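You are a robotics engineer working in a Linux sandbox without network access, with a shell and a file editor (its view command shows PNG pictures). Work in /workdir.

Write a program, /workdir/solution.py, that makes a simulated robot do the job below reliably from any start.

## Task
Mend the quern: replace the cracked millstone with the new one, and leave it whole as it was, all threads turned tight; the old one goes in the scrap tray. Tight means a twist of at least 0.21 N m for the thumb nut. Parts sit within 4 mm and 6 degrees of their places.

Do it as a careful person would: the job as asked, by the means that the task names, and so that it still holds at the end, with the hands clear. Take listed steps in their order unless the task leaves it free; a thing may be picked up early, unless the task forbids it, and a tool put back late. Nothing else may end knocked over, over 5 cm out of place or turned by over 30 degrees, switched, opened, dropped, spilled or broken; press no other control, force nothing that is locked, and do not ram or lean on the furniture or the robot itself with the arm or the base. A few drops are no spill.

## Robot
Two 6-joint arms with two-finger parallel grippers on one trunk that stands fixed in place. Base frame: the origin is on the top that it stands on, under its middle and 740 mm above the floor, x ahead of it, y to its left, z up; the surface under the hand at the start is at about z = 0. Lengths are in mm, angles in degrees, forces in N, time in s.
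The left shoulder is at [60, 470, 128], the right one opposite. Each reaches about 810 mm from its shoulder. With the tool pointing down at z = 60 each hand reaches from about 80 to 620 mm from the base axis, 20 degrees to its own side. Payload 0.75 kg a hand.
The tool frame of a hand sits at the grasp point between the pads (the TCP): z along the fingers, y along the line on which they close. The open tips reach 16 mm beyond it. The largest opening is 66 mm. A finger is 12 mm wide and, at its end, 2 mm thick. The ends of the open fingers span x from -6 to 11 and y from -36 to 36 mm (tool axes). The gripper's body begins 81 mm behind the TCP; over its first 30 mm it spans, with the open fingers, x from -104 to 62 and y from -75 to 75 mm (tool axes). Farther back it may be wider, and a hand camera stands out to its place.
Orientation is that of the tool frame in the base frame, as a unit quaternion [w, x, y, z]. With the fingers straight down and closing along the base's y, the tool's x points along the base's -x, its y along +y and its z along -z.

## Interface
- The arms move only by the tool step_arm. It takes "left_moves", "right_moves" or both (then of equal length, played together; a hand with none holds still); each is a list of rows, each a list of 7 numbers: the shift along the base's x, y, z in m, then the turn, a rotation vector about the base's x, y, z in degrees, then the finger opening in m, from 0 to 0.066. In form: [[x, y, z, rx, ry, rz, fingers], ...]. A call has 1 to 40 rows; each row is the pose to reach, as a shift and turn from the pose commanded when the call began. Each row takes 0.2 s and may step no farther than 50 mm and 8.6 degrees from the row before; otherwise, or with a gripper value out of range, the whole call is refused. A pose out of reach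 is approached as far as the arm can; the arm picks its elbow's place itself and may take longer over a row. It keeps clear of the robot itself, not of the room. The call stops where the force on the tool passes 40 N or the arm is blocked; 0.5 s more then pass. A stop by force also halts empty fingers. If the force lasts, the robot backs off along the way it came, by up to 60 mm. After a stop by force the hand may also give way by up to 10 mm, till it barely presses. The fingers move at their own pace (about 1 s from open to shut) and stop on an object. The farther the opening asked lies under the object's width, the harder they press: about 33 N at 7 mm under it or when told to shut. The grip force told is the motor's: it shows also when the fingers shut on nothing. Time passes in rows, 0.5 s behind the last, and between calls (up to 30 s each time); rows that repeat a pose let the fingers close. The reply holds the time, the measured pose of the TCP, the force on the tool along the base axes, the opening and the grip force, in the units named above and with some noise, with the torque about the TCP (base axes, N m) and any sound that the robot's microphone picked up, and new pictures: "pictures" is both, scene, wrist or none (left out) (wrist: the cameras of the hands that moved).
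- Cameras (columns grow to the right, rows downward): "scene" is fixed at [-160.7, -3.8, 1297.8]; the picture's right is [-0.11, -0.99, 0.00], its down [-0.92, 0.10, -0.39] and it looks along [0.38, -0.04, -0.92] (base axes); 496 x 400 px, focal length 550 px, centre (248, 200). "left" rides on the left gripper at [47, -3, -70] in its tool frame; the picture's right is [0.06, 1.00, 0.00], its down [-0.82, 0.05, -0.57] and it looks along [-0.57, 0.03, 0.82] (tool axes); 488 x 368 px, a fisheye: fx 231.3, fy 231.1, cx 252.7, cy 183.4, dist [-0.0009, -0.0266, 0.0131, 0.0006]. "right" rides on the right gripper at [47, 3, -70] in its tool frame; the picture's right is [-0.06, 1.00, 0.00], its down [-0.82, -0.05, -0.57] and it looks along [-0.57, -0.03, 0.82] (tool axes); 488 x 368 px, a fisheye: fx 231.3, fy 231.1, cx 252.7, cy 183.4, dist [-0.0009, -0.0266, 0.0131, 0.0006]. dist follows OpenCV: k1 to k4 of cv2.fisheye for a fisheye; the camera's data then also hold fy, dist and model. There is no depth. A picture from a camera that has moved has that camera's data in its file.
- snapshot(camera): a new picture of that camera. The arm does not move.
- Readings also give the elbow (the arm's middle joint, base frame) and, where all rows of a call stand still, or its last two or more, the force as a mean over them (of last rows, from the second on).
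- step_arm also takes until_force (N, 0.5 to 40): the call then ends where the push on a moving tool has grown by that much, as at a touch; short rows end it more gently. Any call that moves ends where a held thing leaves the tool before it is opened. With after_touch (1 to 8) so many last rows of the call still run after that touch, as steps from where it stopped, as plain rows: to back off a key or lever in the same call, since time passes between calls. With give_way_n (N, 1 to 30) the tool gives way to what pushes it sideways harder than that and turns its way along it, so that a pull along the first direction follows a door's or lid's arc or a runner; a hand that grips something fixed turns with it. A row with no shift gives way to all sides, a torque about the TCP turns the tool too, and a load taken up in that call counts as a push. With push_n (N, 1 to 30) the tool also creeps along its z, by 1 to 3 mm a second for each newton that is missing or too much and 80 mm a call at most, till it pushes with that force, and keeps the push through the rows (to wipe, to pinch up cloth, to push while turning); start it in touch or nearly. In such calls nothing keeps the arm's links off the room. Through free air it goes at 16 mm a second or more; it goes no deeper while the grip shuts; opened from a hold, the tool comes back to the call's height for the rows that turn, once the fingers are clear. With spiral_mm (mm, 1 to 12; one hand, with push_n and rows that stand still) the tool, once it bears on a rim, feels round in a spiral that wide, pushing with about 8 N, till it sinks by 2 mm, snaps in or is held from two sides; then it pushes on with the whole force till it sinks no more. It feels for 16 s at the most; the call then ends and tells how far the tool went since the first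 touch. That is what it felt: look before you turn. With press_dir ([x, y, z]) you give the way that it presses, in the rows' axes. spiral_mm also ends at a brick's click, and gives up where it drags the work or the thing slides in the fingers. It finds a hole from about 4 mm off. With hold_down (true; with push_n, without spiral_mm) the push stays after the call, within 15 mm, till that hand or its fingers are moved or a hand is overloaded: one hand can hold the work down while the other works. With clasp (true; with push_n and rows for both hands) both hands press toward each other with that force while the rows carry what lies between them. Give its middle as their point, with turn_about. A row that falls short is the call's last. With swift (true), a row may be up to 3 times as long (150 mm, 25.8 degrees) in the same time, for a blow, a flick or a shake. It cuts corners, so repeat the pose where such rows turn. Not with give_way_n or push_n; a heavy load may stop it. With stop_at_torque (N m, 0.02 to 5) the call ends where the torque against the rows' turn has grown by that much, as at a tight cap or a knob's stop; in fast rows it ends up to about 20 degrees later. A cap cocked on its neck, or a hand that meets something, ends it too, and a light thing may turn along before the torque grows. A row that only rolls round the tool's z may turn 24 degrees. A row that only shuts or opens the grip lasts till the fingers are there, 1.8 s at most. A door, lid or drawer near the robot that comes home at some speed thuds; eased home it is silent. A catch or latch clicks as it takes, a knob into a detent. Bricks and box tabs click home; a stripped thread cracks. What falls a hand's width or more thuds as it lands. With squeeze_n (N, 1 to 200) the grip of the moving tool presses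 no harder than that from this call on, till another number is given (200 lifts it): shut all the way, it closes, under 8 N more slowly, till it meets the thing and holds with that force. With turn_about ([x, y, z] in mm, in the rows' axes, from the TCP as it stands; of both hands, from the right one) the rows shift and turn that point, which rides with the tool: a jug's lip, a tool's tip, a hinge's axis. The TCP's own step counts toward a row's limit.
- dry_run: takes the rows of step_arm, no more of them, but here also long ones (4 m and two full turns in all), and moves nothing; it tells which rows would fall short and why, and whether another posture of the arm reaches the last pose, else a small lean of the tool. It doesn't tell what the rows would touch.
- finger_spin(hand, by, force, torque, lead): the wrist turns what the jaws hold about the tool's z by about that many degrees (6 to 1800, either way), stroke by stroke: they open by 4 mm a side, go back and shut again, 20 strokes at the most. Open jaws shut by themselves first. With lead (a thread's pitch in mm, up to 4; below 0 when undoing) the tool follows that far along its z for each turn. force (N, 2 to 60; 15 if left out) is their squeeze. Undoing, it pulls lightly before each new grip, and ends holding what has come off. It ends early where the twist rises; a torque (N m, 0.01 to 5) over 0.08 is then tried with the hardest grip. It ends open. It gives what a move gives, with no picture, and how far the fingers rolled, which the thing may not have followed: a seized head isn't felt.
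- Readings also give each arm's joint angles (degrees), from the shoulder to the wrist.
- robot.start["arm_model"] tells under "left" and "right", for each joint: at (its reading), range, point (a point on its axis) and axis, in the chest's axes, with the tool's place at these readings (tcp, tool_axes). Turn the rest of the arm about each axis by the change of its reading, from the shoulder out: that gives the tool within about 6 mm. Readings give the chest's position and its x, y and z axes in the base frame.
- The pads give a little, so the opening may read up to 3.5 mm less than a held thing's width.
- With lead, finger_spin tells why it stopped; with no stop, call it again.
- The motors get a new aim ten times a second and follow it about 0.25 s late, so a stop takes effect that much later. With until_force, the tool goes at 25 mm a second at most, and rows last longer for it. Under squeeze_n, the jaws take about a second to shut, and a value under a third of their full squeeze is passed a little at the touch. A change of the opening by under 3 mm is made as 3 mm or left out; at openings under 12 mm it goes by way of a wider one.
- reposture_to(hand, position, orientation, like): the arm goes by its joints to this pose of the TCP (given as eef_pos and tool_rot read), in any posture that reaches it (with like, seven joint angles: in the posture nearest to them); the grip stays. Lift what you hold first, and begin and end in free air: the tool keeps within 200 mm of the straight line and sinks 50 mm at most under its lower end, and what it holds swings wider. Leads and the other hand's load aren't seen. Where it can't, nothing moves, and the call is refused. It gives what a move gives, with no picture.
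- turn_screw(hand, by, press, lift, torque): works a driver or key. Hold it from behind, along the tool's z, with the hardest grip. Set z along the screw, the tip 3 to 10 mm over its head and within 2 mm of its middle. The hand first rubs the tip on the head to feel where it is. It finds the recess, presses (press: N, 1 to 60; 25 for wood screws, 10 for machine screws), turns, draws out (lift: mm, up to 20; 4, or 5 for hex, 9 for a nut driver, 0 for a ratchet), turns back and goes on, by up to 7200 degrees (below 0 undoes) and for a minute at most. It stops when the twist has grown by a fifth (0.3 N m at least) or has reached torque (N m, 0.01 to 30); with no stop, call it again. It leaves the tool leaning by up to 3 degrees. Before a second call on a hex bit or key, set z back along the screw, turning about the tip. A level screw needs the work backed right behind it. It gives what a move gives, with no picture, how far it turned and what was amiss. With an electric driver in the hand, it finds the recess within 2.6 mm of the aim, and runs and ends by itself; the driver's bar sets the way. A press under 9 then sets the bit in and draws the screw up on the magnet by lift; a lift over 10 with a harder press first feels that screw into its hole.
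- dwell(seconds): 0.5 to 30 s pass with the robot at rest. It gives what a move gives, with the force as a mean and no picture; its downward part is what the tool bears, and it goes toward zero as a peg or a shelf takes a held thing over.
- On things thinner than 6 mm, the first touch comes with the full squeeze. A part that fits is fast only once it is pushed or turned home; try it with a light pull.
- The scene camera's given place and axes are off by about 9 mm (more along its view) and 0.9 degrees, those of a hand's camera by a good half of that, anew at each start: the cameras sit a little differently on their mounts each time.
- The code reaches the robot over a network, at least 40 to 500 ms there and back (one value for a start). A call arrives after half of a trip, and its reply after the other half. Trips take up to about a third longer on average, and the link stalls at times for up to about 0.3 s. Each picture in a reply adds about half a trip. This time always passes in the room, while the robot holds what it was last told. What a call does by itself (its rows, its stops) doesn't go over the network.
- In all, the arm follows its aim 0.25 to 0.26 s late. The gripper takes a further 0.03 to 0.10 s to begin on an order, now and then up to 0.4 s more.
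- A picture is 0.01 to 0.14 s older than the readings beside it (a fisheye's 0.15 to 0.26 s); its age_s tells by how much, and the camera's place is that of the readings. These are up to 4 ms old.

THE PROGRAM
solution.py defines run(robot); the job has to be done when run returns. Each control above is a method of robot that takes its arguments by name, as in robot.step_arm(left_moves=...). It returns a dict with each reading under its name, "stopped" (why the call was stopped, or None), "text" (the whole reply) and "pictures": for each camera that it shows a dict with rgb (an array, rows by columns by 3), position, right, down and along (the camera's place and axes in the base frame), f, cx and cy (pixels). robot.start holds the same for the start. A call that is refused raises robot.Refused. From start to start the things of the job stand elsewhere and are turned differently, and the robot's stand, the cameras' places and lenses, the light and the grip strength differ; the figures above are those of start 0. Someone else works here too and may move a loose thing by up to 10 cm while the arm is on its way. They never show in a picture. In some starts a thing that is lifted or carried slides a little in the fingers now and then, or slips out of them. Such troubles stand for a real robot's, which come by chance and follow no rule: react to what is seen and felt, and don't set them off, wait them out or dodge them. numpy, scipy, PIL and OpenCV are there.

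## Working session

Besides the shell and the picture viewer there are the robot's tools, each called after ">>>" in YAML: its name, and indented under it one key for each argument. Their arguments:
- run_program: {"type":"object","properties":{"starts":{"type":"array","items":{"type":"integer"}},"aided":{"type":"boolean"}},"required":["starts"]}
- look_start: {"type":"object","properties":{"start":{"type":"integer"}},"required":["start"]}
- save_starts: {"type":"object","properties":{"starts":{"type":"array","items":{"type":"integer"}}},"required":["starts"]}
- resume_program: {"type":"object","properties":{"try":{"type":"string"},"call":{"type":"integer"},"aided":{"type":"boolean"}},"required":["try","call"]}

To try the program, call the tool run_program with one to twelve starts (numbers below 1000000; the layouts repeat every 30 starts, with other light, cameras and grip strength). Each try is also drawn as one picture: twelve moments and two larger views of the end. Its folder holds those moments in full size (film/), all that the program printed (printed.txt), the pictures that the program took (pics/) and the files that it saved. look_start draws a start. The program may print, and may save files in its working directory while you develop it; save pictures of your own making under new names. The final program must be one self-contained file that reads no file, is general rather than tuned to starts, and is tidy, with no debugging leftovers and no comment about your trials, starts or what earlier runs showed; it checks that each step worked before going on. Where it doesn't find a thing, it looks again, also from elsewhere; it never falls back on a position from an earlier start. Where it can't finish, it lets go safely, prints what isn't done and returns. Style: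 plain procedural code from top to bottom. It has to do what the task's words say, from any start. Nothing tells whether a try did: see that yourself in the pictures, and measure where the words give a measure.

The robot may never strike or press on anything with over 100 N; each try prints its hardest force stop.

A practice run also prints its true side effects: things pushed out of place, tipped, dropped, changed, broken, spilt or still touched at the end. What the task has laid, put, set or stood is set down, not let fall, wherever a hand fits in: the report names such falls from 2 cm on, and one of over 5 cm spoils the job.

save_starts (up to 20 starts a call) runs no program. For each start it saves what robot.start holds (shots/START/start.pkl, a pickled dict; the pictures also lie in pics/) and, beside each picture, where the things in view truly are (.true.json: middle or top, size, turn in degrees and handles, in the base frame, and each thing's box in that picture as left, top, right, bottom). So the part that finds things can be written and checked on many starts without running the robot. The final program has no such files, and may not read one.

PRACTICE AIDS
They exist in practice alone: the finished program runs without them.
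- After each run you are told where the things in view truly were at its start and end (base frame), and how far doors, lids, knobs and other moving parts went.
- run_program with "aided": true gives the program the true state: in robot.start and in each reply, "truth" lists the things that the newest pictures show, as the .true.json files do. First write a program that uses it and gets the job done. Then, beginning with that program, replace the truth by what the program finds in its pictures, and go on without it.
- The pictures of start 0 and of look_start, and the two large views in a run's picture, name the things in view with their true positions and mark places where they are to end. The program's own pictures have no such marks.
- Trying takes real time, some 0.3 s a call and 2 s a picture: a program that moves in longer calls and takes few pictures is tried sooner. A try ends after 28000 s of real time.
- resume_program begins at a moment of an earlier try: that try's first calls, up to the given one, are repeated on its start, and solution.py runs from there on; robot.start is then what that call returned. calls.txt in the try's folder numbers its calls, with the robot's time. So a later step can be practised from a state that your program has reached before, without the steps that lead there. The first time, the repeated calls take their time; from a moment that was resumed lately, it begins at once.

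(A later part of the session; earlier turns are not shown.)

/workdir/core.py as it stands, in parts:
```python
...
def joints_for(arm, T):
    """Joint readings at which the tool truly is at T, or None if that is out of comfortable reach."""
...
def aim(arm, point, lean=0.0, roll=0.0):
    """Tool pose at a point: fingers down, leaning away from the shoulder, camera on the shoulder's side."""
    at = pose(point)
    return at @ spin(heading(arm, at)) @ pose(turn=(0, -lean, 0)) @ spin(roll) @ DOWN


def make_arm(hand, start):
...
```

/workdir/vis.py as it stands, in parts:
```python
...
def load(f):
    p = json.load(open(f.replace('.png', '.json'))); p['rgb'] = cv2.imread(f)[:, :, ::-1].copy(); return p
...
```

```bash
cd /workdir; cat src/d_vision.py src/e_calib.py; cat t3.py
```

```text
# ---------------------------------------------------------------- cameras and outlines

def camera_pose(picture):
    return pose(picture["position"], rotvec(np.array([picture["right"], picture["down"], picture["along"]]).T))


def project(lens, P):
    """Pixels of points given in the camera's frame."""
    r = np.hypot(P[..., 0], P[..., 1]) + 1e-9
    if lens.get("model") == "fisheye":
        angle = np.arctan2(r, P[..., 2])
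        scale = angle * np.polyval([*lens["dist"][::-1], 1.0], angle ** 2) / r
    else:
        scale = 1 / np.maximum(P[..., 2], 1.0)
    return P[..., :2] * scale[..., None] * [lens["f"], lens.get("fy", lens["f"])] + [lens["cx"], lens["cy"]]


def ray(lens, pixel):
    v = (np.asarray(pixel, float) - [lens["cx"], lens["cy"]]) / [lens["f"], lens.get("fy", lens["f"])]
    r = np.hypot(v[..., 0], v[..., 1]) + 1e-9
    angle = np.arctan(r)
    if lens.get("model") == "fisheye":
        for _ in range(8):
            angle = r / np.polyval([*lens["dist"][::-1], 1.0], angle ** 2)
    return np.concatenate([v * (np.sin(angle) / r)[..., None], np.cos(angle)[..., None]], -1)


def make_view(picture, arm=None):
    """A picture with its camera's pose, a colour-stressed copy and the mask of its usable pixels."""
    rgb = np.asarray(picture["rgb"], np.float32)
    grey = rgb.mean(2, keepdims=True)
    view = SimpleNamespace(lens=picture, rgb=rgb, vivid=cv2.GaussianBlur(2 * rgb - grey, (0, 0), 0.7), arm=arm,
                           clear=np.zeros(rgb.shape[:2], np.uint8))
    view.clear[3:-3, 3:-3] = 1
    if arm is None:
        view.at = S.scene_fix @ camera_pose(picture)
        return view
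    view.q, view.at = arm.q, arm.at @ arm.mount
    rows, columns = np.indices(view.clear.shape)
    view.clear[np.hypot(columns - picture["cx"], rows - picture["cy"]) > 238] = 0
    for side in (-1, 1):
        corners = (np.array(FINGER_HULL, float) + [0, arm.width / 2, 0]) * [1, side, 1]
        for a in corners:
            for b in corners:
                for c in np.linspace(a, b, 6):
                    fan = project(picture, put(inv(arm.mount), np.linspace(corners[0], c, 8)))
                    cv2.polylines(view.clear, [np.int32(fan)], False, 0, 9)
    return view


def usable(view, pixels):
    p = np.round(pixels).astype(int)
    return view.clear[p[..., 1].clip(0, view.clear.shape[0] - 1), p[..., 0].clip(0, view.clear.shape[1] - 1)] > 0


def circle(x, y, radius, z, count):
    a = np.arange(count) * 2 * np.pi / count
    return np.c_[x + radius * np.cos(a), y + radius * np.sin(a), np.full(count, z)], np.c_[-np.sin(a), np.cos(a), 0 * a]


def segment(a, b, count):
    a, b = np.array(a, float), np.array(b, float)
    return a + (b - a) * (np.arange(count)[:, None] + 0.5) / count, np.tile((b - a) / np.linalg.norm(b - a), (count, 1))


def edges(solid, eye):
    """Points and directions along the edges and silhouettes of a solid."""
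    kind, z0, z1 = solid[0], solid[-2], solid[-1]
    if kind == "box":
        x0, x1, y0, y1 = solid[1:5]
        corners, found = [(x0, y0), (x1, y0), (x1, y1), (x0, y1)], []
        for a, b in zip(corners, corners[1:] + corners[:1]):
            count = 3 + 5 * round(np.hypot(a[0] - b[0], a[1] - b[1]) / 20)
            found += [segment((*a, z), (*b, z), count) for z in (z0, z1)] + [segment((*a, z0), (*a, z1), 3)]
        return found
    if kind == "lip":
        P, along = circle(0, 0, (solid[1] + solid[2]) / 2, (z0 + z1) / 2, 60)
        out = np.cross(along, P - eye)
        out *= (solid[2] - solid[1]) / 2 / np.linalg.norm(out, axis=1, keepdims=True)
        return [(P + out, along), (P - out, along)]
    if kind == "spot":
        return [circle(*solid[1:5], 12)]
    x, y, radius = solid[1:4] if kind == "rod" else (0, 0, solid[2])
    found = [circle(x, y, radius, z, 60 if radius > 25 else 28) for z in ((z0, z1) if kind == "rod" else (z0,))]
    for side in (-1, 1):
        a = np.arctan2(eye[1] - y, eye[0] - x) + side * np.arccos(min(1, radius / np.hypot(eye[0] - x, eye[1] - y)))
        rim = x + radius * np.cos(a), y + radius * np.sin(a)
        found.append(segment((*rim, z0), (*rim, z1), 6))
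    return found


def between(start, d, low, high):
    d = np.where(abs(d) < 1e-9, 1e-9, d)
    return np.minimum((low - start) / d, (high - start) / d), np.maximum((low - start) / d, (high - start) / d)


def within(start, d, radius):
    a, b = (d[:, :2] ** 2).sum(1) + 1e-12, d[:, :2] @ start[:2]
    square = b * b - a * (start[:2] @ start[:2] - radius ** 2)
    root = np.sqrt(np.maximum(square, 0))
    return np.where(square > 0, (-b - root) / a, 9), np.where(square > 0, (-b + root) / a, 9)


def hidden(solids, eye, P):
    """Which points lie behind one of the solids, seen from the eye."""
    d, hit = P - eye, np.zeros(len(P), bool)
    for solid in solids:
        kind = solid[0]
        skin = 1.5 if kind == "lip" else 0.3
        spans = [between(eye[2], d[:, 2], solid[-2] + skin, solid[-1] - skin)]
        if kind == "box":
            spans += [between(eye[k], d[:, k], solid[1 + 2 * k] + skin, solid[2 + 2 * k] - skin) for k in (0, 1)]
        elif kind == "rod":
            spans.append(within(eye - [solid[1], solid[2], 0], d, solid[3] - skin))
        elif kind == "spot":
            continue
        else:
            spans.append(within(eye, d, solid[2] - skin))
        enter, leave = np.max(spans, 0)[0].clip(0), np.min(spans, 0)[1].clip(None, 1)
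        through = enter < leave
        if kind in ("tube", "lip"):
            hole = within(eye, d, solid[1] + skin)
            through &= (enter < hole[0]) | (leave > hole[1])
        hit |= through
    return hit


def outline(view, solids, T, others=()):
    """Visible edge points of a part at the pose T: in the part's frame, as pixels, and their normals."""
    to_camera = inv(view.at) @ T
    eye = inv(to_camera)[:3, 3]
    found = [edge for solid in solids for edge in edges(solid, eye)]
    P, along = np.vstack([e[0] for e in found]), np.vstack([e[1] for e in found])
    seen = ~hidden(solids, eye, P)
    for other, place in others:
        seen &= ~hidden(other, put(inv(place) @ T, eye), put(inv(place) @ T, P))
    return (P[seen], *pixels_and_normals(view.lens, to_camera, P[seen], along[seen]))


def pixels_and_normals(lens, to_camera, P, along):
    pixels = project(lens, put(to_camera, P))
    tangent = project(lens, put(to_camera, P + 0.1 * along)) - pixels
    return pixels, tangent[:, ::-1] * [-1, 1] / (np.linalg.norm(tangent, axis=1, keepdims=True) + 1e-12)


def nearest_edges(image, pixels, normals, reach):
    """For each pixel the picture's edge along its normal, and how much that edge counts (0 to 1)."""
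    s = np.arange(-reach - 1.5, reach + 1.51, 0.5)
    line = pixels[:, None] + normals[:, None] * s[None, :, None]
    aside = (normals[:, ::-1] * [-1, 1])[:, None]
    colour = sum(cv2.remap(image, np.float32(line + k * aside), None, cv2.INTER_LINEAR, borderMode=cv2.BORDER_REPLICATE)
                 for k in (-1.2, 0, 1.2)) / 3
    slope = np.linalg.norm(colour[:, 4:] - colour[:, :-4], axis=2) / np.sqrt(colour[:, 2:-2].mean(2).clip(0) + 15)
    before, here, after, s = slope[:, :-2], slope[:, 1:-1], slope[:, 2:], s[3:-3]
    score = ((here >= before) & (here > after)) * np.minimum(here, 3 + 0.2 * here) * np.exp(-0.85 * (s / reach) ** 2)
    pick = np.arange(len(pixels)), score.argmax(1)
    bow = np.minimum(before[pick] - 2 * here[pick] + after[pick], -1e-6)
    offset = s[pick[1]] + np.clip(0.25 * (before[pick] - after[pick]) / bow, -0.5, 0.5)
    return pixels + normals * offset[:, None], (score[pick] > 0) * np.clip((here[pick] - 0.5) / 1.5, 0, 1)


def match(view, solids, T, reach, others=()):
    """Pairs a part's visible edge points with edges in the picture."""
    P, pixels, normals = outline(view, solids, T, others)
    keep = usable(view, pixels)
    if not keep.any():
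        return P[keep], pixels[keep], normals[keep], np.zeros(0)
    found, weight = nearest_edges(view.vivid, pixels[keep], normals[keep], reach)
    return P[keep], found, normals[keep], weight


def misfit(lens, to_camera, pairs):
    P, found, normals, _ = pairs
    return ((project(lens, put(to_camera, P)) - found) * normals).sum(1)


def refine(views, solids, T, spread, others=(), prior=None, reaches=(8, 6, 4, 3, 3, 2, 2)):
    """Fits a part's pose to the views. spread: how far each of its six values may be from the prior's.

    Returns the pose, the share of its visible outline that the pictures confirm, and that outline's size."""
    prior, stiffness = T if prior is None else prior, 4 / np.array(spread, float) ** 2
    for reach in reaches:
        pairs = [match(view, solids, T, reach, others) for view in views]
        weight = np.concatenate([p[3] for p in pairs])
        if len(weight) < 8:
            return T, 0.0, 0
        for _ in range(3):
            errors = [np.concatenate([misfit(view.lens, inv(view.at) @ T @ step(v), p) for view, p in zip(views, pairs)])
                      for v in np.vstack([np.zeros(6), 1e-3 * np.eye(6)])]
            error, J = errors[0], (np.array(errors[1:]) - errors[0]).T / 1e-3
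            w = weight / (1 + (4 * error / reach) ** 2)
            drift = gap(inv(prior) @ T, np.eye(4))
            T = T @ step(-np.linalg.solve(J.T @ (J * w[:, None]) + np.diag(stiffness),
                                          J.T @ (w * error) + stiffness * drift))
    return T, np.mean((abs(error) < 0.9) * np.minimum(1, 3 * weight)), len(weight)


def edge_maps(view, pad):
    """How strong the picture's edges are, for eight directions."""
    image = cv2.GaussianBlur(view.vivid, (0, 0), 1)
    scale = 4 * np.sqrt(image.mean(2).clip(0) + 15)
    gx, gy, maps = cv2.Sobel(image, cv2.CV_32F, 1, 0), cv2.Sobel(image, cv2.CV_32F, 0, 1), []
    for a in np.arange(8) * np.pi / 8:
        across, along = gx * np.cos(a) + gy * np.sin(a), gy * np.cos(a) - gx * np.sin(a)
        strength = np.clip((np.linalg.norm(across, axis=2) - np.linalg.norm(along, axis=2)) / scale, 0, 2)
        strength = np.where(view.clear > 0, strength, 0.3).astype(np.float32)
        maps.append(np.pad(cv2.GaussianBlur(strength, (0, 0), 1.5), pad, constant_values=0.3))
    return maps


def search(view, solids, guesses, spread, reach=30, others=(), tries=5):
    """Slides the outline of each guess over the picture and refines the best hits."""
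    maps, hits = edge_maps(view, 2 * reach + 1), []
    height, width = view.clear.shape
    for T in guesses:
        P, pixels, normals = outline(view, solids, T, others)
        if len(P) < 8:
            continue
        bins = np.round(np.arctan2(normals[:, 1], normals[:, 0]) / np.pi * 8).astype(int) % 8
        corners = np.round(pixels).astype(int).clip(-reach, [width + reach, height + reach]) + reach + 1
        score = sum(maps[k][v:v + 2 * reach + 1:2, u:u + 2 * reach + 1:2] for k, (u, v) in zip(bins, corners)) / len(P)
        row, column = np.unravel_index(score.argmax(), score.shape)
        middle = put(inv(view.at) @ T, P.mean(0))
        shifted = ray(view.lens, project(view.lens, middle) + [2 * column - reach, 2 * row - reach])
        hits.append((score.max(), pose(view.at[:3, :3] @ (shifted * np.linalg.norm(middle) - middle)) @ T))
    hits.sort(key=lambda hit: -hit[0])
    fits = [refine([view], solids, T, spread, others) for _, T in hits[:tries]]
    return max(fits, key=lambda fit: fit[1], default=(guesses[0], 0.0, 0))


def stacked(*layers):
    """The solids of parts that sit on one axis, each at its height."""
    return [(*solid[:-2], solid[-2] + z, solid[-1] + z) for solids, z in layers for solid in solids]


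WHOLE = stacked((BASE, 0), (STONE, STONE_SEAT), (CRANK, CRANK_SEAT), (NUT, NUT_SEAT))


# ---------------------------------------------------------------- self-calibration

def finger_pairs(arm, views, mount, reach):
    """Pairs the edges of the open fingers with edges in a blend of the views, where only they stand still."""
    blend = cv2.GaussianBlur(np.float32(np.percentile([view.rgb for view in views], 70, axis=0)), (0, 0), 0.7)
    found = [segment(*(np.array(edge) + [0, OPEN / 2, 0]) * [1, side, 1], 24) for edge in FINGER_EDGES for side in (-1, 1)]
    P, along = np.vstack([e[0][3:-3] for e in found]), np.vstack([e[1][3:-3] for e in found])
    pixels, normals = pixels_and_normals(views[0].lens, inv(mount), P, along)
    edge, weight = nearest_edges(blend, pixels, normals, reach)
    return P, edge, normals, weight


def adjust(views, fits):
    """Finds the joint offsets and camera mounts of both arms and the quern's pose that explain the views.

    fits holds for each view the quern's pose in that camera's frame."""
    arms = list(S.arms.values())
    mounts, quern = [arm.mount for arm in arms], S.quern
    bends = [bend(view.arm, view.q) for view in views]
    spread = np.r_[np.tile([1.5, 1.5, 1.5, 3, 3, 6, 6, 6, 6, 0.5, 0.5, 0.5], 2), 50, 50, 20]

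    def unpack(x):
        placed = [step(x[12 * k + 6:12 * k + 12]) @ mount for k, mount in enumerate(mounts)]
        base = quern @ pose((x[24], x[25], 0), (0, 0, x[26]))
        eyes = [forward(view.arm, view.q + x[12 * k:12 * k + 6] + sag)[0] @ placed[k]
                for view, sag in zip(views, bends) for k in [HANDS.index(view.arm.name)]]
        return placed, base, eyes

    def pose_errors(x):
        _, base, eyes = unpack(x)
        errors = [gap(eye @ fit @ up(80), base @ up(80)) * [1, 1, 1, 2, 2, 2] for eye, fit in zip(eyes, fits)]
        return np.r_[np.ravel(errors), x / spread]

    def edge_errors(x):
        placed, base, eyes = unpack(x)
        errors = [misfit(view.lens, inv(eye) @ base, p) * p[3] for view, eye, p in zip(views, eyes, pairs)]
        errors += [misfit(own[0].lens, inv(mount), p) * p[3] for own, mount, p in zip(by_arm, placed, tips)]
        return np.concatenate(errors + [x / spread])

    x = least_squares(pose_errors, np.zeros(27), loss="soft_l1", max_nfev=12).x
    by_arm = [[view for view in views if view.arm is arm] for arm in arms]
    for reach in (6, 4, 2, 2):
        placed, base, eyes = unpack(x)
        for view, eye in zip(views, eyes):
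            view.at = eye
        pairs = [match(view, WHOLE, base, reach) for view in views]
        tips = [finger_pairs(arm, own, mount, 2 * reach) for arm, own, mount in zip(arms, by_arm, placed)]
        x = least_squares(edge_errors, x, loss="cauchy", f_scale=reach / 3, max_nfev=4).x
    placed, S.quern, eyes = unpack(x)
    for k, arm in enumerate(arms):
        arm.offsets, arm.mount = x[12 * k:12 * k + 6], placed[k]
        arm.at = true_pose(arm, arm.q)
    for view, eye in zip(views, eyes):
        view.at = eye
    return [np.mean((abs(misfit(view.lens, inv(view.at) @ S.quern, p)) < 1) & (p[3] > 0.2)) for view, p in zip(views, pairs)]


import core, pickle, time, sys; from core import *
np.set_printoptions(precision=2,suppress=True,linewidth=200)
def draw(view, items, scale=3):
    im = cv2.resize(view.rgb[:, :, ::-1].copy(), None, fx=scale, fy=scale, interpolation=cv2.INTER_CUBIC).clip(0,255)
    im = (255*(im/255.)**0.7).astype(np.uint8)
    m=cv2.resize(view.clear,None,fx=scale,fy=scale,interpolation=cv2.INTER_NEAREST)
    cv2.drawContours(im,cv2.findContours(m,cv2.RETR_LIST,cv2.CHAIN_APPROX_NONE)[0],-1,(255,0,255),1)
    for px, col in items:
        for x, y in px:
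            if abs(x) < 2000 and abs(y) < 2000: cv2.circle(im, (int(round((x+.5)*scale-.5)), int(round((y+.5)*scale-.5))), 1, col, -1)
    return im
def setup(run):
    log=pickle.load(open(run+'/log.pkl','rb')); start=log[0][1]; T0={t['name']:t for t in start['truth']}
    S.arms={h:make_arm(h,start) for h in HANDS}; S.scene_fix=np.eye(4)
    c=T0['thumb nut']['centre']; S.quern=pose((c[0],c[1],11),(0,0,T0['quern base']['yaw'])); views=[]; fits=[]
    M,out=pickle.load(open(run+'/fits.pkl','rb'))
    for o in out:
        arm=S.arms[o['h']]; read_arm(arm,o['r']); views.append(make_view(o['pic'],arm)); fits.append(o['T']@up(11))
    return views,fits
if __name__=='__main__':
  ims=[]
  for run in ('runs/009_start0','runs/009_start3'):
    t=time.time(); views,fits=setup(run); print(time.time()-t)
    good=adjust(views,fits); print(time.time()-t,np.array(good)); print(S.quern[:3,3],yaw_of(S.quern))
    for a in S.arms.values():
        print(a.offsets,a.mount[:3,3]); own=[v for v in views if v.arm is a]; v=make_view(own[0].lens,a); p=finger_pairs(a,own,a.mount,3)
        ims.append(draw(v,[(project(v.lens,put(inv(a.mount),p[0])),(0,255,0))],2)[180:])
    pickle.dump((S.__dict__,views),open(run+'/cal.pkl','wb'))
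  cv2.imwrite('v/a.png',np.vstack(ims[:2]))
```

```bash
cd /workdir; cat dev.py; cat solution.py; ls runs; cat mont.py
```

```text
import numpy as np, pickle
from scipy.spatial.transform import Rotation as Rot
np.set_printoptions(precision=1, suppress=True, linewidth=160)
DOWN = np.diag([-1.0, 1.0, -1.0])
SH = {'left': np.array([60., 470, 128]), 'right': np.array([60., -470, 128])}
def quat(q): return Rot.from_quat([q[1], q[2], q[3], q[0]]).as_matrix()
def rz(a): return Rot.from_euler('z', a, degrees=True).as_matrix()
def ry(a): return Rot.from_euler('y', a, degrees=True).as_matrix()
def rx(a): return Rot.from_euler('x', a, degrees=True).as_matrix()
def rv(R): return Rot.from_matrix(R).as_rotvec(degrees=True)
def head(h, p): return np.degrees(np.arctan2(p[1]-SH[h][1], p[0]-SH[h][0]))
class D:
    def __init__(s, robot):
        s.robot = robot; s.robot_model = robot.start.get("arm_model") or pickle.load(open("/workdir/model.pkl","rb")); s.r = robot.start; s.log = []
        s.cmd = {h: [np.array(s.r[h+'_eef_pos']), quat(s.r[h+'_tool_rot'])] for h in SH}
        s.w = {h: s.r[h+'_grip_width'] for h in SH}
        s.T = {}
        s.note(s.r, 'start')
    def note(s, r, tag=''):
        s.r = r
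        for t in r.get('truth') or []: s.T[t['name']] = t
        s.log.append((tag, {k: v for k, v in r.items()}, {h: [c.copy() for c in s.cmd[h]] for h in SH}))
    def save(s): pickle.dump(s.log, open('log.pkl', 'wb'))
    def pose(s, h): return np.array(s.r[h+'_eef_pos']), quat(s.r[h+'_tool_rot'])
    def show(s, h, tag=''):
        p, R = s.pose(h); r = s.r
        print(tag, h, 't', r['time'], 'cmd', s.cmd[h][0], 'err', p-s.cmd[h][0], rv(R@s.cmd[h][1].T), 'F', r.get(h+'_mean force', r[h+'_wrist_force']), 'T', r[h+'_torque'], 'w', r[h+'_grip_width'], r[h+'_grip_force'], r['stopped'] or '')
        for l in r['text'].split('\n'):
            k = l.split(':')[0]
            if not (k.startswith(('time', 'chest', 'left_', 'right_')) or 'joints allow' in k): print('    #', l)
    def go(s, h, p=None, R=None, w=None, pics='none', hold=2, step=25, tag='', **kw):
        p0, R0 = s.cmd[h]
        p = p0 if p is None else np.array(p, float); R = R0 if R is None else R
        if w is not None: s.w[h] = w
        d = p - p0; v = rv(R @ R0.T)
        n = int(max(1, np.ceil(np.linalg.norm(d)/step), np.ceil(np.linalg.norm(v)/7)))
        rows = [[*(d*k/n/1000), *(v*k/n), min(s.w[h], 66)/1000] for k in range(1, n+1)]
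        rows += [rows[-1]]*hold
        r = s.robot.step_arm(**{h+'_moves': [[float(x) for x in row] for row in rows]}, pictures=pics, **kw)
        s.cmd[h] = [p, R]; s.note(r, tag); s.show(h, tag)
        if r['stopped'] or 'out of reach' in r['text']: s.cmd[h] = list(s.pose(h))
        return r
def chain(model, q):
    R = np.eye(3); t = np.zeros(3); ax = []; pt = []
    for i in (0, 1, 3, 4, 5, 6):
        a = R @ np.array(model['axis'][i]); a /= np.linalg.norm(a); p = R @ np.array(model['point'][i]) + t
        ax.append(a); pt.append(p)
        Q = Rot.from_rotvec(a*(q[i]-model['at'][i]), degrees=True).as_matrix()
        R = Q @ R; t = Q @ (t-p) + p
    tcp = R @ np.array(model['tcp']) + t
    J = np.array([np.r_[np.radians(np.cross(a, tcp-p)), a] for a, p in zip(ax, pt)]).T
    return tcp + [0, 0, 128], R @ np.array(model['tool_axes']).T, J
def settle(d, h, p, R, tol=0.8, n=6, pics='none', quiet=False):
    p = np.array(p, float)
    for i in range(n):
        pm, Rm = d.pose(h)
        e = p - pm; a = rv(R @ Rm.T)
        if np.linalg.norm(e) < tol and np.linalg.norm(a) < 0.5: break
        d.go(h, d.cmd[h][0] + e*0.9, Rot.from_rotvec(a*0.9, degrees=True).as_matrix() @ d.cmd[h][1], hold=0, step=10, tag='settle')
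        print('     rest', p - d.pose(h)[0], rv(R @ d.pose(h)[1].T))
def snap(d, c, tag=''):
    r = d.robot.snapshot(camera=c); 
    d.log.append((tag, dict(d.r, pictures=r['pictures'], truth=r.get('truth')), None))
    for t in r.get('truth') or []: d.T[t['name']] = t
    return r
def tr(d, *names):
    for n in names: t = d.T[n]; print('     truth', n, t['centre'], 'yaw', t['yaw'], 'tilt', t['tilt'])
def ik(model, p, R, q):
    q = np.array(q, float)
    for i in range(30):
        pp, RR, J = chain(model, q)
        dq = np.linalg.solve(J, np.r_[p-pp, rv(R@RR.T)])
        q[[0, 1, 3, 4, 5, 6]] += dq*min(1, 10/max(1e-9, abs(dq).max()))
        if abs(dq).max() < 1e-4: break
    return q
def toquat(R):
    x, y, z, w = Rot.from_matrix(R).as_quat(); return [float(w), float(x), float(y), float(z)]
import io, contextlib
BAND = np.array([0.3, 1.7, 0.6, 0.3, 0.3, 0.5])
IDX = [0, 1, 3, 4, 5, 6]
def twist(p1, R1, p0, R0): return np.r_[p1-p0, rv(R1@R0.T)]
def apply(p, R, v): return p+v[:3], Rot.from_rotvec(v[3:], degrees=True).as_matrix()@R
def jac(d, h): return chain(d.robot_model[h], d.r[h+'_joint angles'])[2]
def raw(d, h, p, R, step=25, turn=7, ease=True, hold=0, pics='none', **kw):
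    if not hasattr(d, 'slack'): d.slack = {k: BAND/2 for k in SH}
    p0, R0 = d.cmd[h]; v = twist(p, R, p0, R0); m0 = d.pose(h); q0 = np.array(d.r[h+'_joint angles'])
    n = int(max(1, np.ceil(np.linalg.norm(v[:3])/step), np.ceil(np.linalg.norm(v[3:])/turn)))
    f = np.arange(1, n+1)/n
    if ease and n > 1: f = np.r_[f[:-1], 1-0.4/n, 1-0.1/n, 1]
    f = np.r_[f, np.ones(hold)]
    rows = [[*(v[:3]*k/1000), *(v[3:]*k), min(d.w[h], 66)/1000] for k in f]
    r = d.robot.step_arm(**{h+'_moves': [[float(x) for x in row] for row in rows]}, pictures=pics, **kw)
    d.cmd[h] = [p, R]; d.note(r)
    m = d.robot_model[h]; q1 = np.array(r[h+'_joint angles'])
    dc = (ik(m, p, R, q1)-ik(m, p0, R0, q0))[IDX]; dq = (q1-q0)[IDX]
    s = np.clip(d.slack[h]+dc-dq, 0, BAND)
    s = np.where((dq > 0.25) & (dc > 0), BAND, np.where((dq < -0.25) & (dc < 0), 0, s))
    d.slack[h] = s
    if r['stopped'] or 'out of reach' in r['text']: d.show(h); d.cmd[h] = list(d.pose(h))
    return r
def servo(d, h, p, R, tol=0.7, tolz=2.0, n=10, verbose=True):
    p = np.array(p, float)
    for i in range(n):
        e = twist(p, R, *d.pose(h))
        if verbose: print('     rest', e)
        if np.hypot(e[0], e[1]) < tol and abs(e[2]) < tolz and np.linalg.norm(e[3:]) < 0.8: return i
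        J = jac(d, h); W = np.array([1/tol, 1/tol, 1/tolz, 1.5, 1.5, 1.5])
        best = None
        for off in ((), (1,), (2,), (1, 2)):
            on = [k for k in range(6) if k not in off]
            dq = np.zeros(6); dq[on] = np.linalg.lstsq(W[:, None]*J[:, on], W*e, rcond=None)[0]
            c = np.sum((W*(e-J@dq))**2) + 0.5*(1 in on) + 0.3*(2 in on)
            if best is None or c < best[0]: best = (c, dq)
        dq = best[1]
        add = np.where(dq > 0.03, BAND-d.slack[h], np.where(dq < -0.03, -d.slack[h], 0))
        m = d.robot_model[h]; q = ik(m, *d.cmd[h], d.r[h+'_joint angles']); q0 = q.copy(); q[IDX] += dq+add
        a = chain(m, q0); b = chain(m, q)
        raw(d, h, *apply(*d.cmd[h], twist(b[0], b[1], a[0], a[1])), step=12)
    print('     NOT settled', twist(p, R, *d.pose(h)))
    return n
def move(d, h, p, R, step=25, **kw):
    return raw(d, h, *apply(*d.cmd[h], twist(np.array(p, float), R, *d.pose(h))), step=step, **kw)
import sys; sys.path.insert(0, '/workdir')
from dev import *
def run(robot):
    d = D(robot)
    nut = np.array(d.T['thumb nut']['centre']); rng = np.random.default_rng(1)
    for h in ('left', 'right'):
        o = 'left' if h == 'right' else 'right'
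        move(d, o, [250, 330*np.sign(SH[o][1]), 260], DOWN)
        a = head(h, nut); u = np.array([np.cos(np.radians(a)), np.sin(np.radians(a)), 0]); v = np.cross([0, 0, 1], u)
        V = [(-40, 0, 200, 0, r) for r in (0, 60, 120, 160, 100, 30, -40, -100, -160, -80, 0)]
        V += [(0, 0, 200, 20, 0), (0, 0, 200, 35, 0), (0, 0, 200, 35, 70), (0, 0, 200, 35, 160), (0, 0, 200, 35, 60), (0, 0, 200, 35, -70), (0, 0, 240, 20, 0), (-100, 0, 250, 0, 0), (-150, 0, 200, 10, 0), (-150, 0, 140, 30, 0), (-120, 80, 160, 20, -30), (-120, -80, 160, 20, 30), (-60, 0, 220, 0, 0)]
        for du, dv, z, t, r in V:
            p = nut + du*u + dv*v; p[2] = z
            R = rz(a) @ ry(-t) @ rz(r) @ DOWN
            move(d, h, p, R, hold=2, pics='wrist')
    d.save()
002_start1
003_start0
004_start0
005_start0
006_start0
007_start0
007_start1
007_start6
008_start0
009_start0
009_start3
import sys,cv2,numpy as np,glob
def mont(files,out,cols=3,scale=1.0,crop=None,label=True):
    ims=[]
    for f in files:
        im=cv2.imread(f)
        if crop: im=im[crop[1]:crop[3],crop[0]:crop[2]]
        im=cv2.resize(im,None,fx=scale,fy=scale,interpolation=cv2.INTER_CUBIC)
        if label: cv2.putText(im,'/'.join(f.split('/')[-3:]).replace('/pics','').replace('.png',''),(4,14),0,0.45,(0,255,255),1)
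        ims.append(im)
    h=max(i.shape[0] for i in ims); w=max(i.shape[1] for i in ims)
    ims=[cv2.copyMakeBorder(i,0,h-i.shape[0],0,w-i.shape[1],0) for i in ims]
    while len(ims)%cols: ims.append(np.zeros_like(ims[0]))
    cv2.imwrite(out,np.vstack([np.hstack(ims[i:i+cols]) for i in range(0,len(ims),cols)]))
if __name__=='__main__':
    import argparse
    a=argparse.ArgumentParser(); a.add_argument('f',nargs='+'); a.add_argument('-o',default='v/a.png'); a.add_argument('-c',type=int,default=3); a.add_argument('-s',type=float,default=1); a.add_argument('-x',type=int,nargs=4)
    a=a.parse_args(); mont(a.f,a.o,a.c,a.s,a.x)
```

View /workdir/v/a.png

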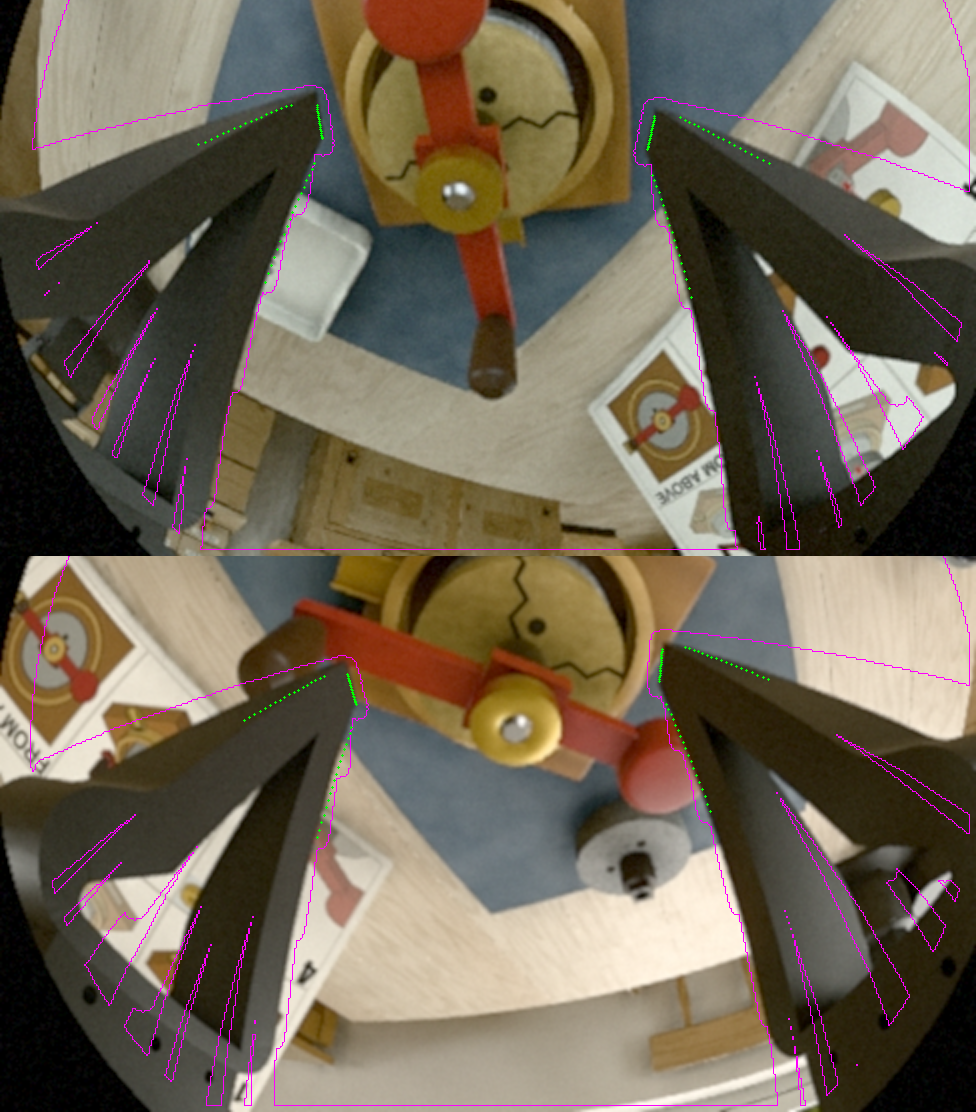

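```bash
cd /workdir; ls start0/pics; cat start0/pics/000_scene.true.json 2>/dev/null | head -150; ls shots/0 shots/0/pics; cat shots/0/pics/*scene*.true.json
```

```text
000_left.json
000_left.png
000_right.json
000_right.png
000_scene.json
000_scene.png
shots/0:
pics
start.pkl

shots/0/pics:
000_left.json
000_left.png
000_left.true.json
000_right.json
000_right.png
000_right.true.json
000_scene.json
000_scene.png
000_scene.true.json
{"time_s": 0.0, "things": [{"name": "quern base", "centre": [317.0, -12.0, 75.0], "size": [175.0, 156.0, 128.0], "yaw": -48.0, "tilt": 0, "foot_top_z": [11.0, 139.0], "box": [191, 177, 279, 263]}, {"name": "millstone", "centre": [303.0, 202.0, 40.0], "size": [90.0, 90.0, 58.0], "yaw": 93.0, "tilt": 0, "foot_top_z": [11.0, 69.0], "box": [133, 212, 171, 250]}, {"name": "quern crank", "centre": [312.0, -6.0, 140.0], "size": [170.0, 38.0, 49.0], "yaw": -48.0, "tilt": 0, "foot_top_z": [115.0, 164.0], "box": [206, 172, 261, 233]}, {"name": "thumb nut", "centre": [311.0, -5.0, 130.0], "size": [30.0, 30.0, 13.0], "yaw": -48.0, "tilt": 0, "foot_top_z": [124.0, 137.0], "box": [227, 196, 240, 210]}, {"name": "cracked millstone", "centre": [311.0, -5.0, 94.0], "size": [90.0, 90.0, 58.0], "yaw": -48.0, "tilt": 0, "foot_top_z": [65.0, 123.0], "box": [215, 192, 253, 231]}, {"name": "scrap", "top": [244.0, -213.0, 15.0], "size": [129.0, 129.0], "yaw": -88.0}, {"name": "scrap tray", "centre": [244.0, -213.0, 22.0], "size": [135.0, 135.0, 22.0], "yaw": -88.0, "tilt": 0, "foot_top_z": [11.0, 33.0], "box": [291, 207, 355, 267]}, {"name": "quern board", "centre": [308.0, -18.0, 6.0], "size": [540.0, 310.0, 11.0], "yaw": -88.0, "tilt": 0, "foot_top_z": [0.0, 11.0], "box": [131, 158, 359, 298]}, {"name": "quern leaflet", "centre": [645.0, -22.0, 133.0], "size": [420.0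, 193.0, 265.0], "yaw": -77.0, "tilt": 0, "foot_top_z": [0.0, 265.0], "box": [131, 6, 315, 155]}]}
```

```bash
cd /workdir; python3 mont.py $(for i in 0 1 2 3 4 5 6 7 8 9 10 11; do echo shots/$i/pics/000_scene.png; done) -c 4 -s 0.95 -o v/a.png; sed -n 1,12p runs/009_start0/calls.txt; python3 - <<'E'
import pickle
log=pickle.load(open('runs/009_start0/log.pkl','rb'))
print(log[3][1]['text']); print(log[3][1].keys())
print(log[0][1]['arm_model']['left'])
E
```

```text
1 2.8 s step_arm
2 6.0 s step_arm
3 9.3 s step_arm
4 12.7 s step_arm
5 15.4 s step_arm
6 18.7 s step_arm
7 22.4 s step_arm
8 26.1 s step_arm
9 29.4 s step_arm
10 32.7 s step_arm
11 36.6 s step_arm
12 40.5 s step_arm
time: 9.3
left_eef_pos: [292.3, 28.5, 199.6]
left_tool_rot: [0.007, 0.02, 1.0, 0.003]
left_wrist_force: [1.4, -2.6, 1.3]
left_mean force: [0.63, -0.87, 0.85]
left_torque: [0.1, 0.03, -0.01]
left_grip_width: 66.0
left_grip_force: 0.0
left_joint angles: [62.6, 30.1, 0.0, 52.0, -0.8, 98.0, 60.1]
left_elbow: [153.1, 291.0, 358.0]
right_eef_pos: [249.7, -330.3, 263.8]
right_tool_rot: [-0.001, -0.001, 1.0, 0.004]
right_wrist_force: [2.0, 1.7, 1.0]
right_mean force: [1.78, 1.16, 0.72]
right_torque: [0.02, -0.09, -0.02]
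right_grip_width: 66.0
right_grip_force: 0.1
right_joint angles: [36.1, -23.1, 0.0, 106.2, 0.4, 96.8, 35.9]
right_elbow: [8.9, -507.0, 426.9]
left joints allow a turn about the tool's z of: [230.0, -110.0]
chest position: [-0.2, -0.2, 127.9]
chest axes: [[1.0, 0.0, 0.0], [0.0, 1.0, 0.0], [0.0, 0.0, 1.0]]
dict_keys(['stopped', 'text', 'time', 'left_eef_pos', 'left_tool_rot', 'left_wrist_force', 'left_mean force', 'left_torque', 'left_grip_width', 'left_grip_force', 'left_joint angles', 'left_elbow', 'right_eef_pos', 'right_tool_rot', 'right_wrist_force', 'right_mean force', 'right_torque', 'right_grip_width', 'right_grip_force', 'right_joint angles', 'right_elbow', "left joints allow a turn about the tool's z of", 'chest position', 'chest axes', 'truth', 'pictures'])
{'at': [50.64, 10.1, 0.0, 69.67, 0.06, 101.17, 50.34], 'range': [[-175.0, 175.0], [-104.0, 70.0], [0.0, 0.0], [2.0, 178.0], [-175.0, 175.0], [-105.0, 126.0], [-175.0, 175.0]], 'point': [[60.0, 470.0, -48.0], [60.0, 470.0, 0.0], [60.0, 470.0, 0.0], [130.6, 384.0, 284.9], [255.4, 231.8, 320.4], [317.8, 155.7, 338.2], [316.6, 157.0, 233.5]], 'axis': [[0.0, 0.0, -1.0], [0.7732, 0.6342, 0.0], [0.0, 0.0, 0.0], [0.7732, 0.6342, 0.0], [-0.6241, 0.7609, -0.1775], [0.7733, 0.634, -0.0011], [0.0113, -0.0121, 0.9999]], 'slides': [False, False, False, False, False, False, False], 'tcp': [315.6, 158.1, 138.5], 'tool_axes': [[-0.9999, 0.0046, 0.0106], [0.0047, 0.9999, 0.012], [-0.0105, 0.0121, -0.9999]]}
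```

View /workdir/v/a.png

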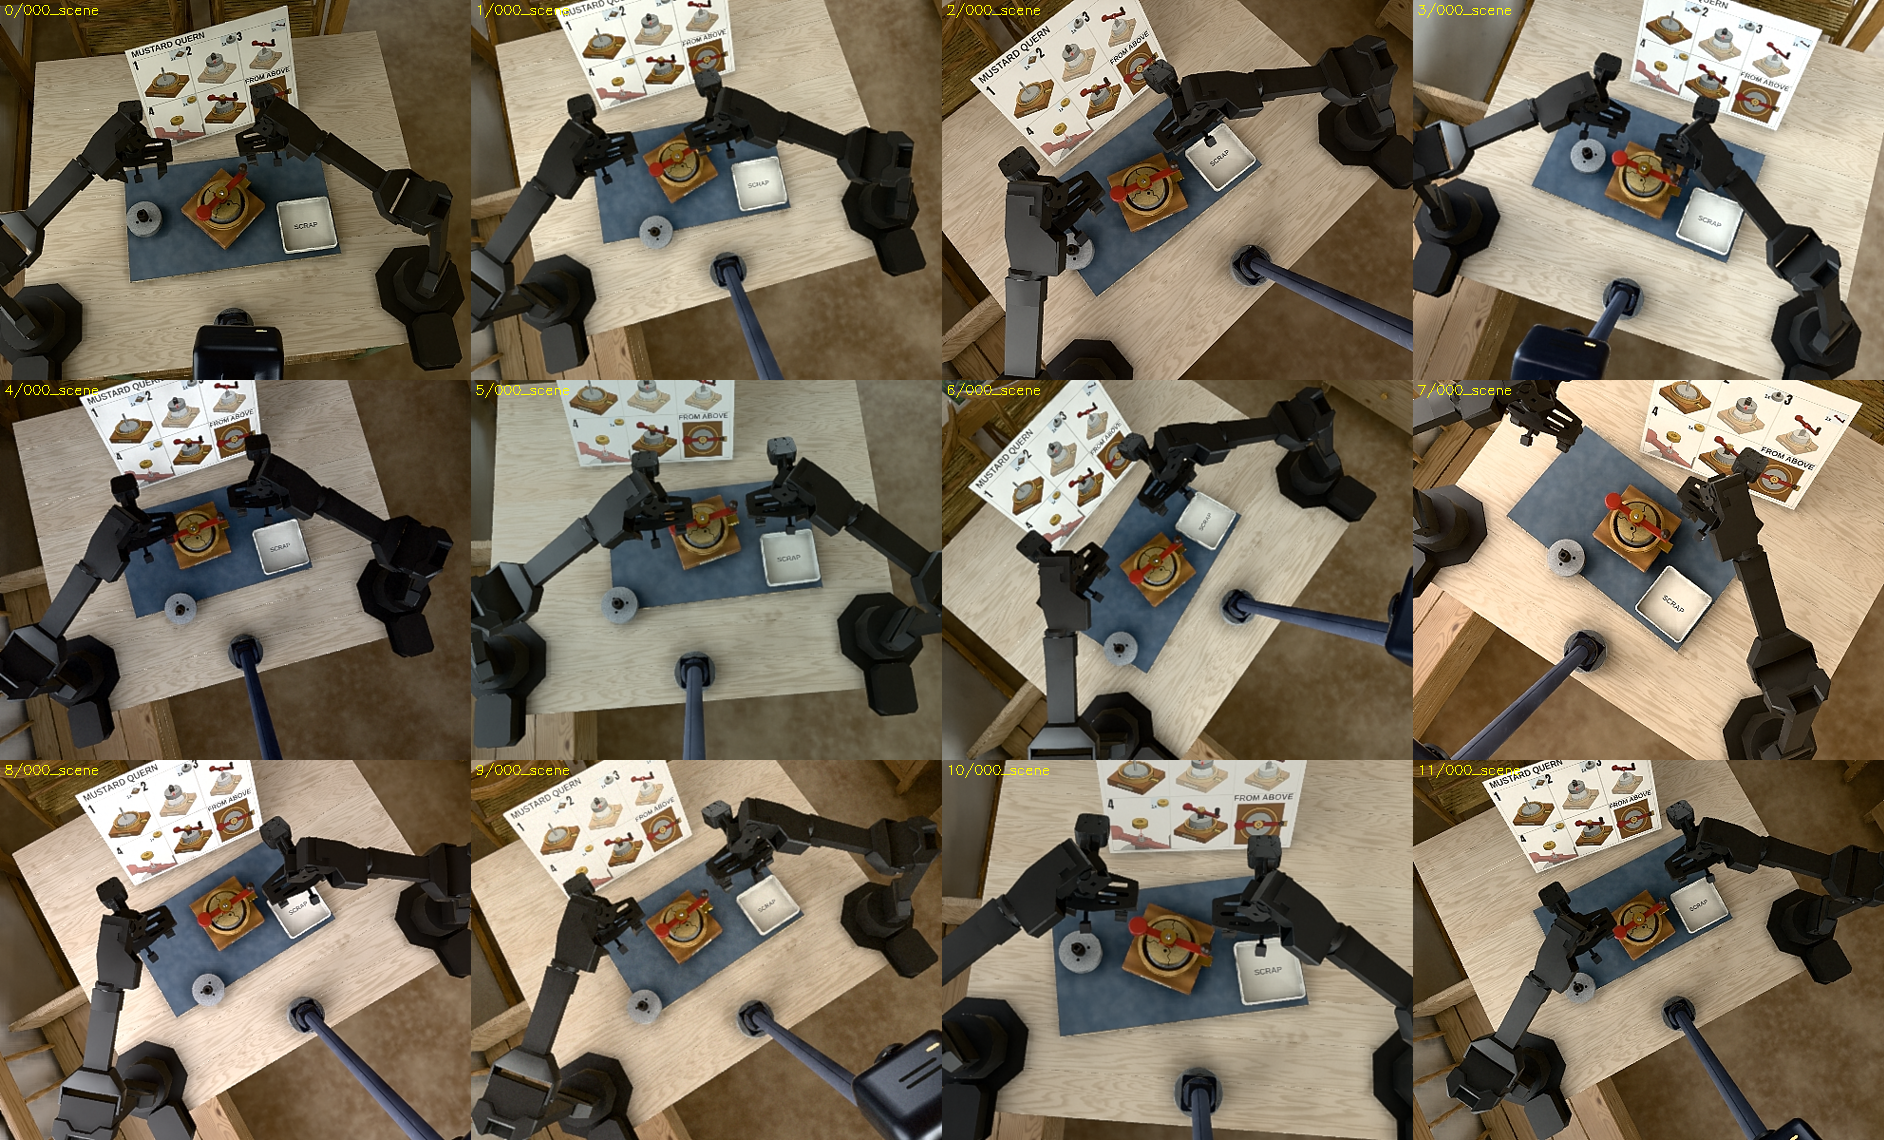

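```bash
cd /workdir; export OMP_NUM_THREADS=1; python3 - <<'E'
import core, pickle; from core import *
start=pickle.load(open('shots/0/start.pkl','rb'))
arm=make_arm('left',start)
np.set_printoptions(precision=1,suppress=True,linewidth=200)
for z in (30,54,108,133,143,160,175,190,210,240):
  row=[]
  for lean in (0,10,20,30,40):
    best=None
    for d in range(300,800,2):
        p=(60+d*0.5,470-d*0.866,z)
        q=joints_for(arm,aim(arm,p,lean))
        if q is not None: best=(d,q)
        elif best: break
    row.append('%d (e%.0f w%.0f)'%(best[0],best[1][2],best[1][4]))
  print(z,row)
for d in (200,250,300,450,530): print(d, joints_for(arm,aim(arm,(60+d*0.5,470-d*0.866,143))), joints_for(arm,aim(arm,(60+d*0.5,470-d*0.866,143),0,30)))
E
cat runs/008_start0/printed.txt | head -60
```

```text
30 ['594 (e23 w94)', '630 (e21 w84)', '664 (e23 w72)', '696 (e25 w60)', '426 (e131 w-0)']
54 ['590 (e21 w97)', '624 (e24 w85)', '660 (e23 w75)', '694 (e23 w63)', '724 (e25 w50)']
108 ['576 (e21 w102)', '612 (e20 w92)', '648 (e21 w81)', '682 (e24 w68)', '716 (e23 w57)']
133 ['568 (e20 w105)', '602 (e23 w93)', '640 (e21 w83)', '676 (e22 w72)', '710 (e22 w59)']
143 ['564 (e21 w106)', '600 (e20 w96)', '636 (e22 w84)', '672 (e23 w72)', '708 (e21 w61)']
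160 ['556 (e23 w106)', '592 (e23 w96)', '630 (e21 w86)', '666 (e23 w74)', '702 (e22 w62)']
175 ['550 (e22 w108)', '586 (e22 w98)', '624 (e21 w88)', '662 (e20 w77)', '698 (e20 w65)']
190 ['544 (e20 w111)', '580 (e21 w100)', '618 (e20 w90)', '656 (e20 w78)', '692 (e21 w66)']
210 ['534 (e20 w113)', '570 (e21 w103)', '608 (e21 w91)', '646 (e22 w79)', '684 (e21 w68)']
240 ['516 (e22 w115)', '552 (e23 w105)', '592 (e21 w95)', '632 (e20 w83)', '670 (e22 w71)']
200 [ 59.9 -28.2 132.9  -0.   75.1  -0.1] [ 59.9 -28.2 132.9   0.   75.   29.9]
250 [ 59.9 -18.  124.9  -0.   72.8  -0.1] [ 59.9 -18.  124.9   0.   72.8  29.9]
300 [ 59.9  -8.5 115.8  -0.   72.4  -0.1] [ 59.9  -8.5 115.8   0.   72.4  29.9]
450 [60.  19.2 80.  -0.  80.6 -0.1] [60.  19.2 80.   0.  80.6 29.9]
530 [60.  37.8 49.3 -0.  92.6 -0. ] [60.  37.8 49.4  0.  92.6 29.9]
['stopped', 'text', 'time', 'left_eef_pos', 'left_tool_rot', 'left_wrist_force', 'left_mean force', 'left_torque', 'left_grip_width', 'left_grip_force', 'left_joint angles', 'left_elbow', 'right_eef_pos', 'right_tool_rot', 'right_wrist_force', 'right_mean force', 'right_torque', 'right_grip_width', 'right_grip_force', 'right_joint angles', 'right_elbow', "right joints allow a turn about the tool's z of", 'chest position', 'chest axes', 'truth', 'pictures', 'arm_model']
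 right t 94.2 cmd [309.8  -4.4 148.2] err [-0.9 -2.  -3.7] [ -0.2   0.6 171. ] F [-2.05, -3.64, -1.5] T [0.09, -0.02, 0.0] w 65.6 0.1 
    # fingers rolled: -152.0
    # strokes: 4
     truth thumb nut [311.0, -5.0, 131.0] yaw 105.0 tilt 0
     truth quern crank [313.0, -6.0, 140.0] yaw -47.0 tilt 0
     truth quern base [317.0, -12.0, 75.0] yaw -48.0 tilt 0
 right t 130.3 cmd [309.8  -4.4 148.2] err [-1.1 -2.3  4.9] [-1.1  0.5 18.9] F [-2.3, -4.28, -1.85] T [0.05, -0.09, -0.01] w 44.5 0.1 
    # fingers rolled: -180.0
    # strokes: 3
     truth thumb nut [311.0, -4.0, 132.0] yaw -75.0 tilt 0
     truth quern crank [313.0, -6.0, 140.0] yaw -47.0 tilt 0
     truth quern base [317.0, -11.0, 75.0] yaw -48.0 tilt 0
 right t 170.3 cmd [309.8  -4.4 148.2] err [-2.6 -0.7  9.3] [ -0.5   0.4 -34.2] F [-2.76, -5.49, -2.14] T [0.11, -0.04, -0.02] w 0.0 8.9 the grip shut on nothing
    # fingers rolled: -131.0
    # strokes: 3
    # stopped: the grip shut on nothing
     truth thumb nut [311.0, -4.0, 132.0] yaw 7.0 tilt 0
     truth quern crank [313.0, -6.0, 140.0] yaw -47.0 tilt 0
     truth quern base [317.0, -12.0, 75.0] yaw -48.0 tilt 0
 right t 172.6 cmd [309.8  -4.4 148.2] err [-2.5 -0.6  9.4] [ -0.5   0.3 -34.2] F [-2.47, -4.94, -1.97] T [0.06, 0.02, -0.04] w 0.0 8.5 the jaws are shut, and hold nothing
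    # fingers rolled: 0.0
    # strokes: 0
    # stopped: the jaws are shut, and hold nothing
     truth thumb nut [311.0, -4.0, 132.0] yaw 7.0 tilt 0
     truth quern crank [313.0, -6.0, 140.0] yaw -47.0 tilt 0
     truth quern base [317.0, -12.0, 75.0] yaw -48.0 tilt 0
 right t 174.9 cmd [309.8  -4.4 148.2] err [-2.4 -0.5  9.6] [ -0.5   0.3 -34.2] F [-2.42, -3.9, -1.25] T [0.1, -0.02, -0.01] w 0.0 8.8 the jaws are shut, and hold nothing
    # fingers rolled: 0.0
    # strokes: 0
    # stopped: the jaws are shut, and hold nothing
     truth thumb nut [311.0, -4.0, 132.0] yaw 7.0 tilt 0
     truth quern crank [313.0, -6.0, 140.0] yaw -47.0 tilt 0
     truth quern base [317.0, -12.0, 75.0] yaw -48.0 tilt 0
 right t 177.3 cmd [309.8  -4.4 148.2] err [-2.3 -0.4  9.6] [ -0.5   0.3 -34.2] F [-1.87, -3.56, -1.03] T [0.06, 0.01, 0.01] w 0.0 8.6 the jaws are shut, and hold nothing
    # fingers rolled: 0.0
    # strokes: 0
    # stopped: the jaws are shut, and hold nothing
     truth thumb nut [311.0, -4.0, 132.0] yaw 7.0 tilt 0
     truth quern crank [313.0, -6.0, 140.0] yaw -47.0 tilt 0
     truth quern base [317.0, -12.0, 75.0] yaw -48.0 tilt 0
 right t 179.6 cmd [309.8  -4.4 148.2] err [-2.2 -0.4  9.6] [ -0.5   0.3 -34.2] F [-1.61, -3.05, -0.88] T [0.09, 0.05, 0.0] w 0.0 8.7 the jaws are shut, and hold nothing
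    # fingers rolled: 0.0
    # strokes: 0
    # stopped: the jaws are shut, and hold nothing
     truth thumb nut [311.0, -4.0, 132.0] yaw 7.0 tilt 0
     truth quern crank [313.0, -6.0, 140.0] yaw -47.0 tilt 0
     truth quern base [317.0, -12.0, 75.0] yaw -48.0 tilt 0
 right t 181.9 cmd [309.8  -4.4 148.2] err [-2.2 -0.3  9.6] [ -0.5   0.3 -34.2] F [-1.4, -2.52, -0.79] T [0.04, -0.01, -0.04] w 0.0 8.0 the jaws are shut, and hold nothing
    # fingers rolled: 0.0
    # strokes: 0
    # stopped: the jaws are shut, and hold nothing
     truth thumb nut [311.0, -4.0, 132.0] yaw 7.0 tilt 0
     truth quern crank [313.0, -6.0, 140.0] yaw -47.0 tilt 0
     truth quern base [317.0, -12.0, 75.0] yaw -48.0 tilt 0
```

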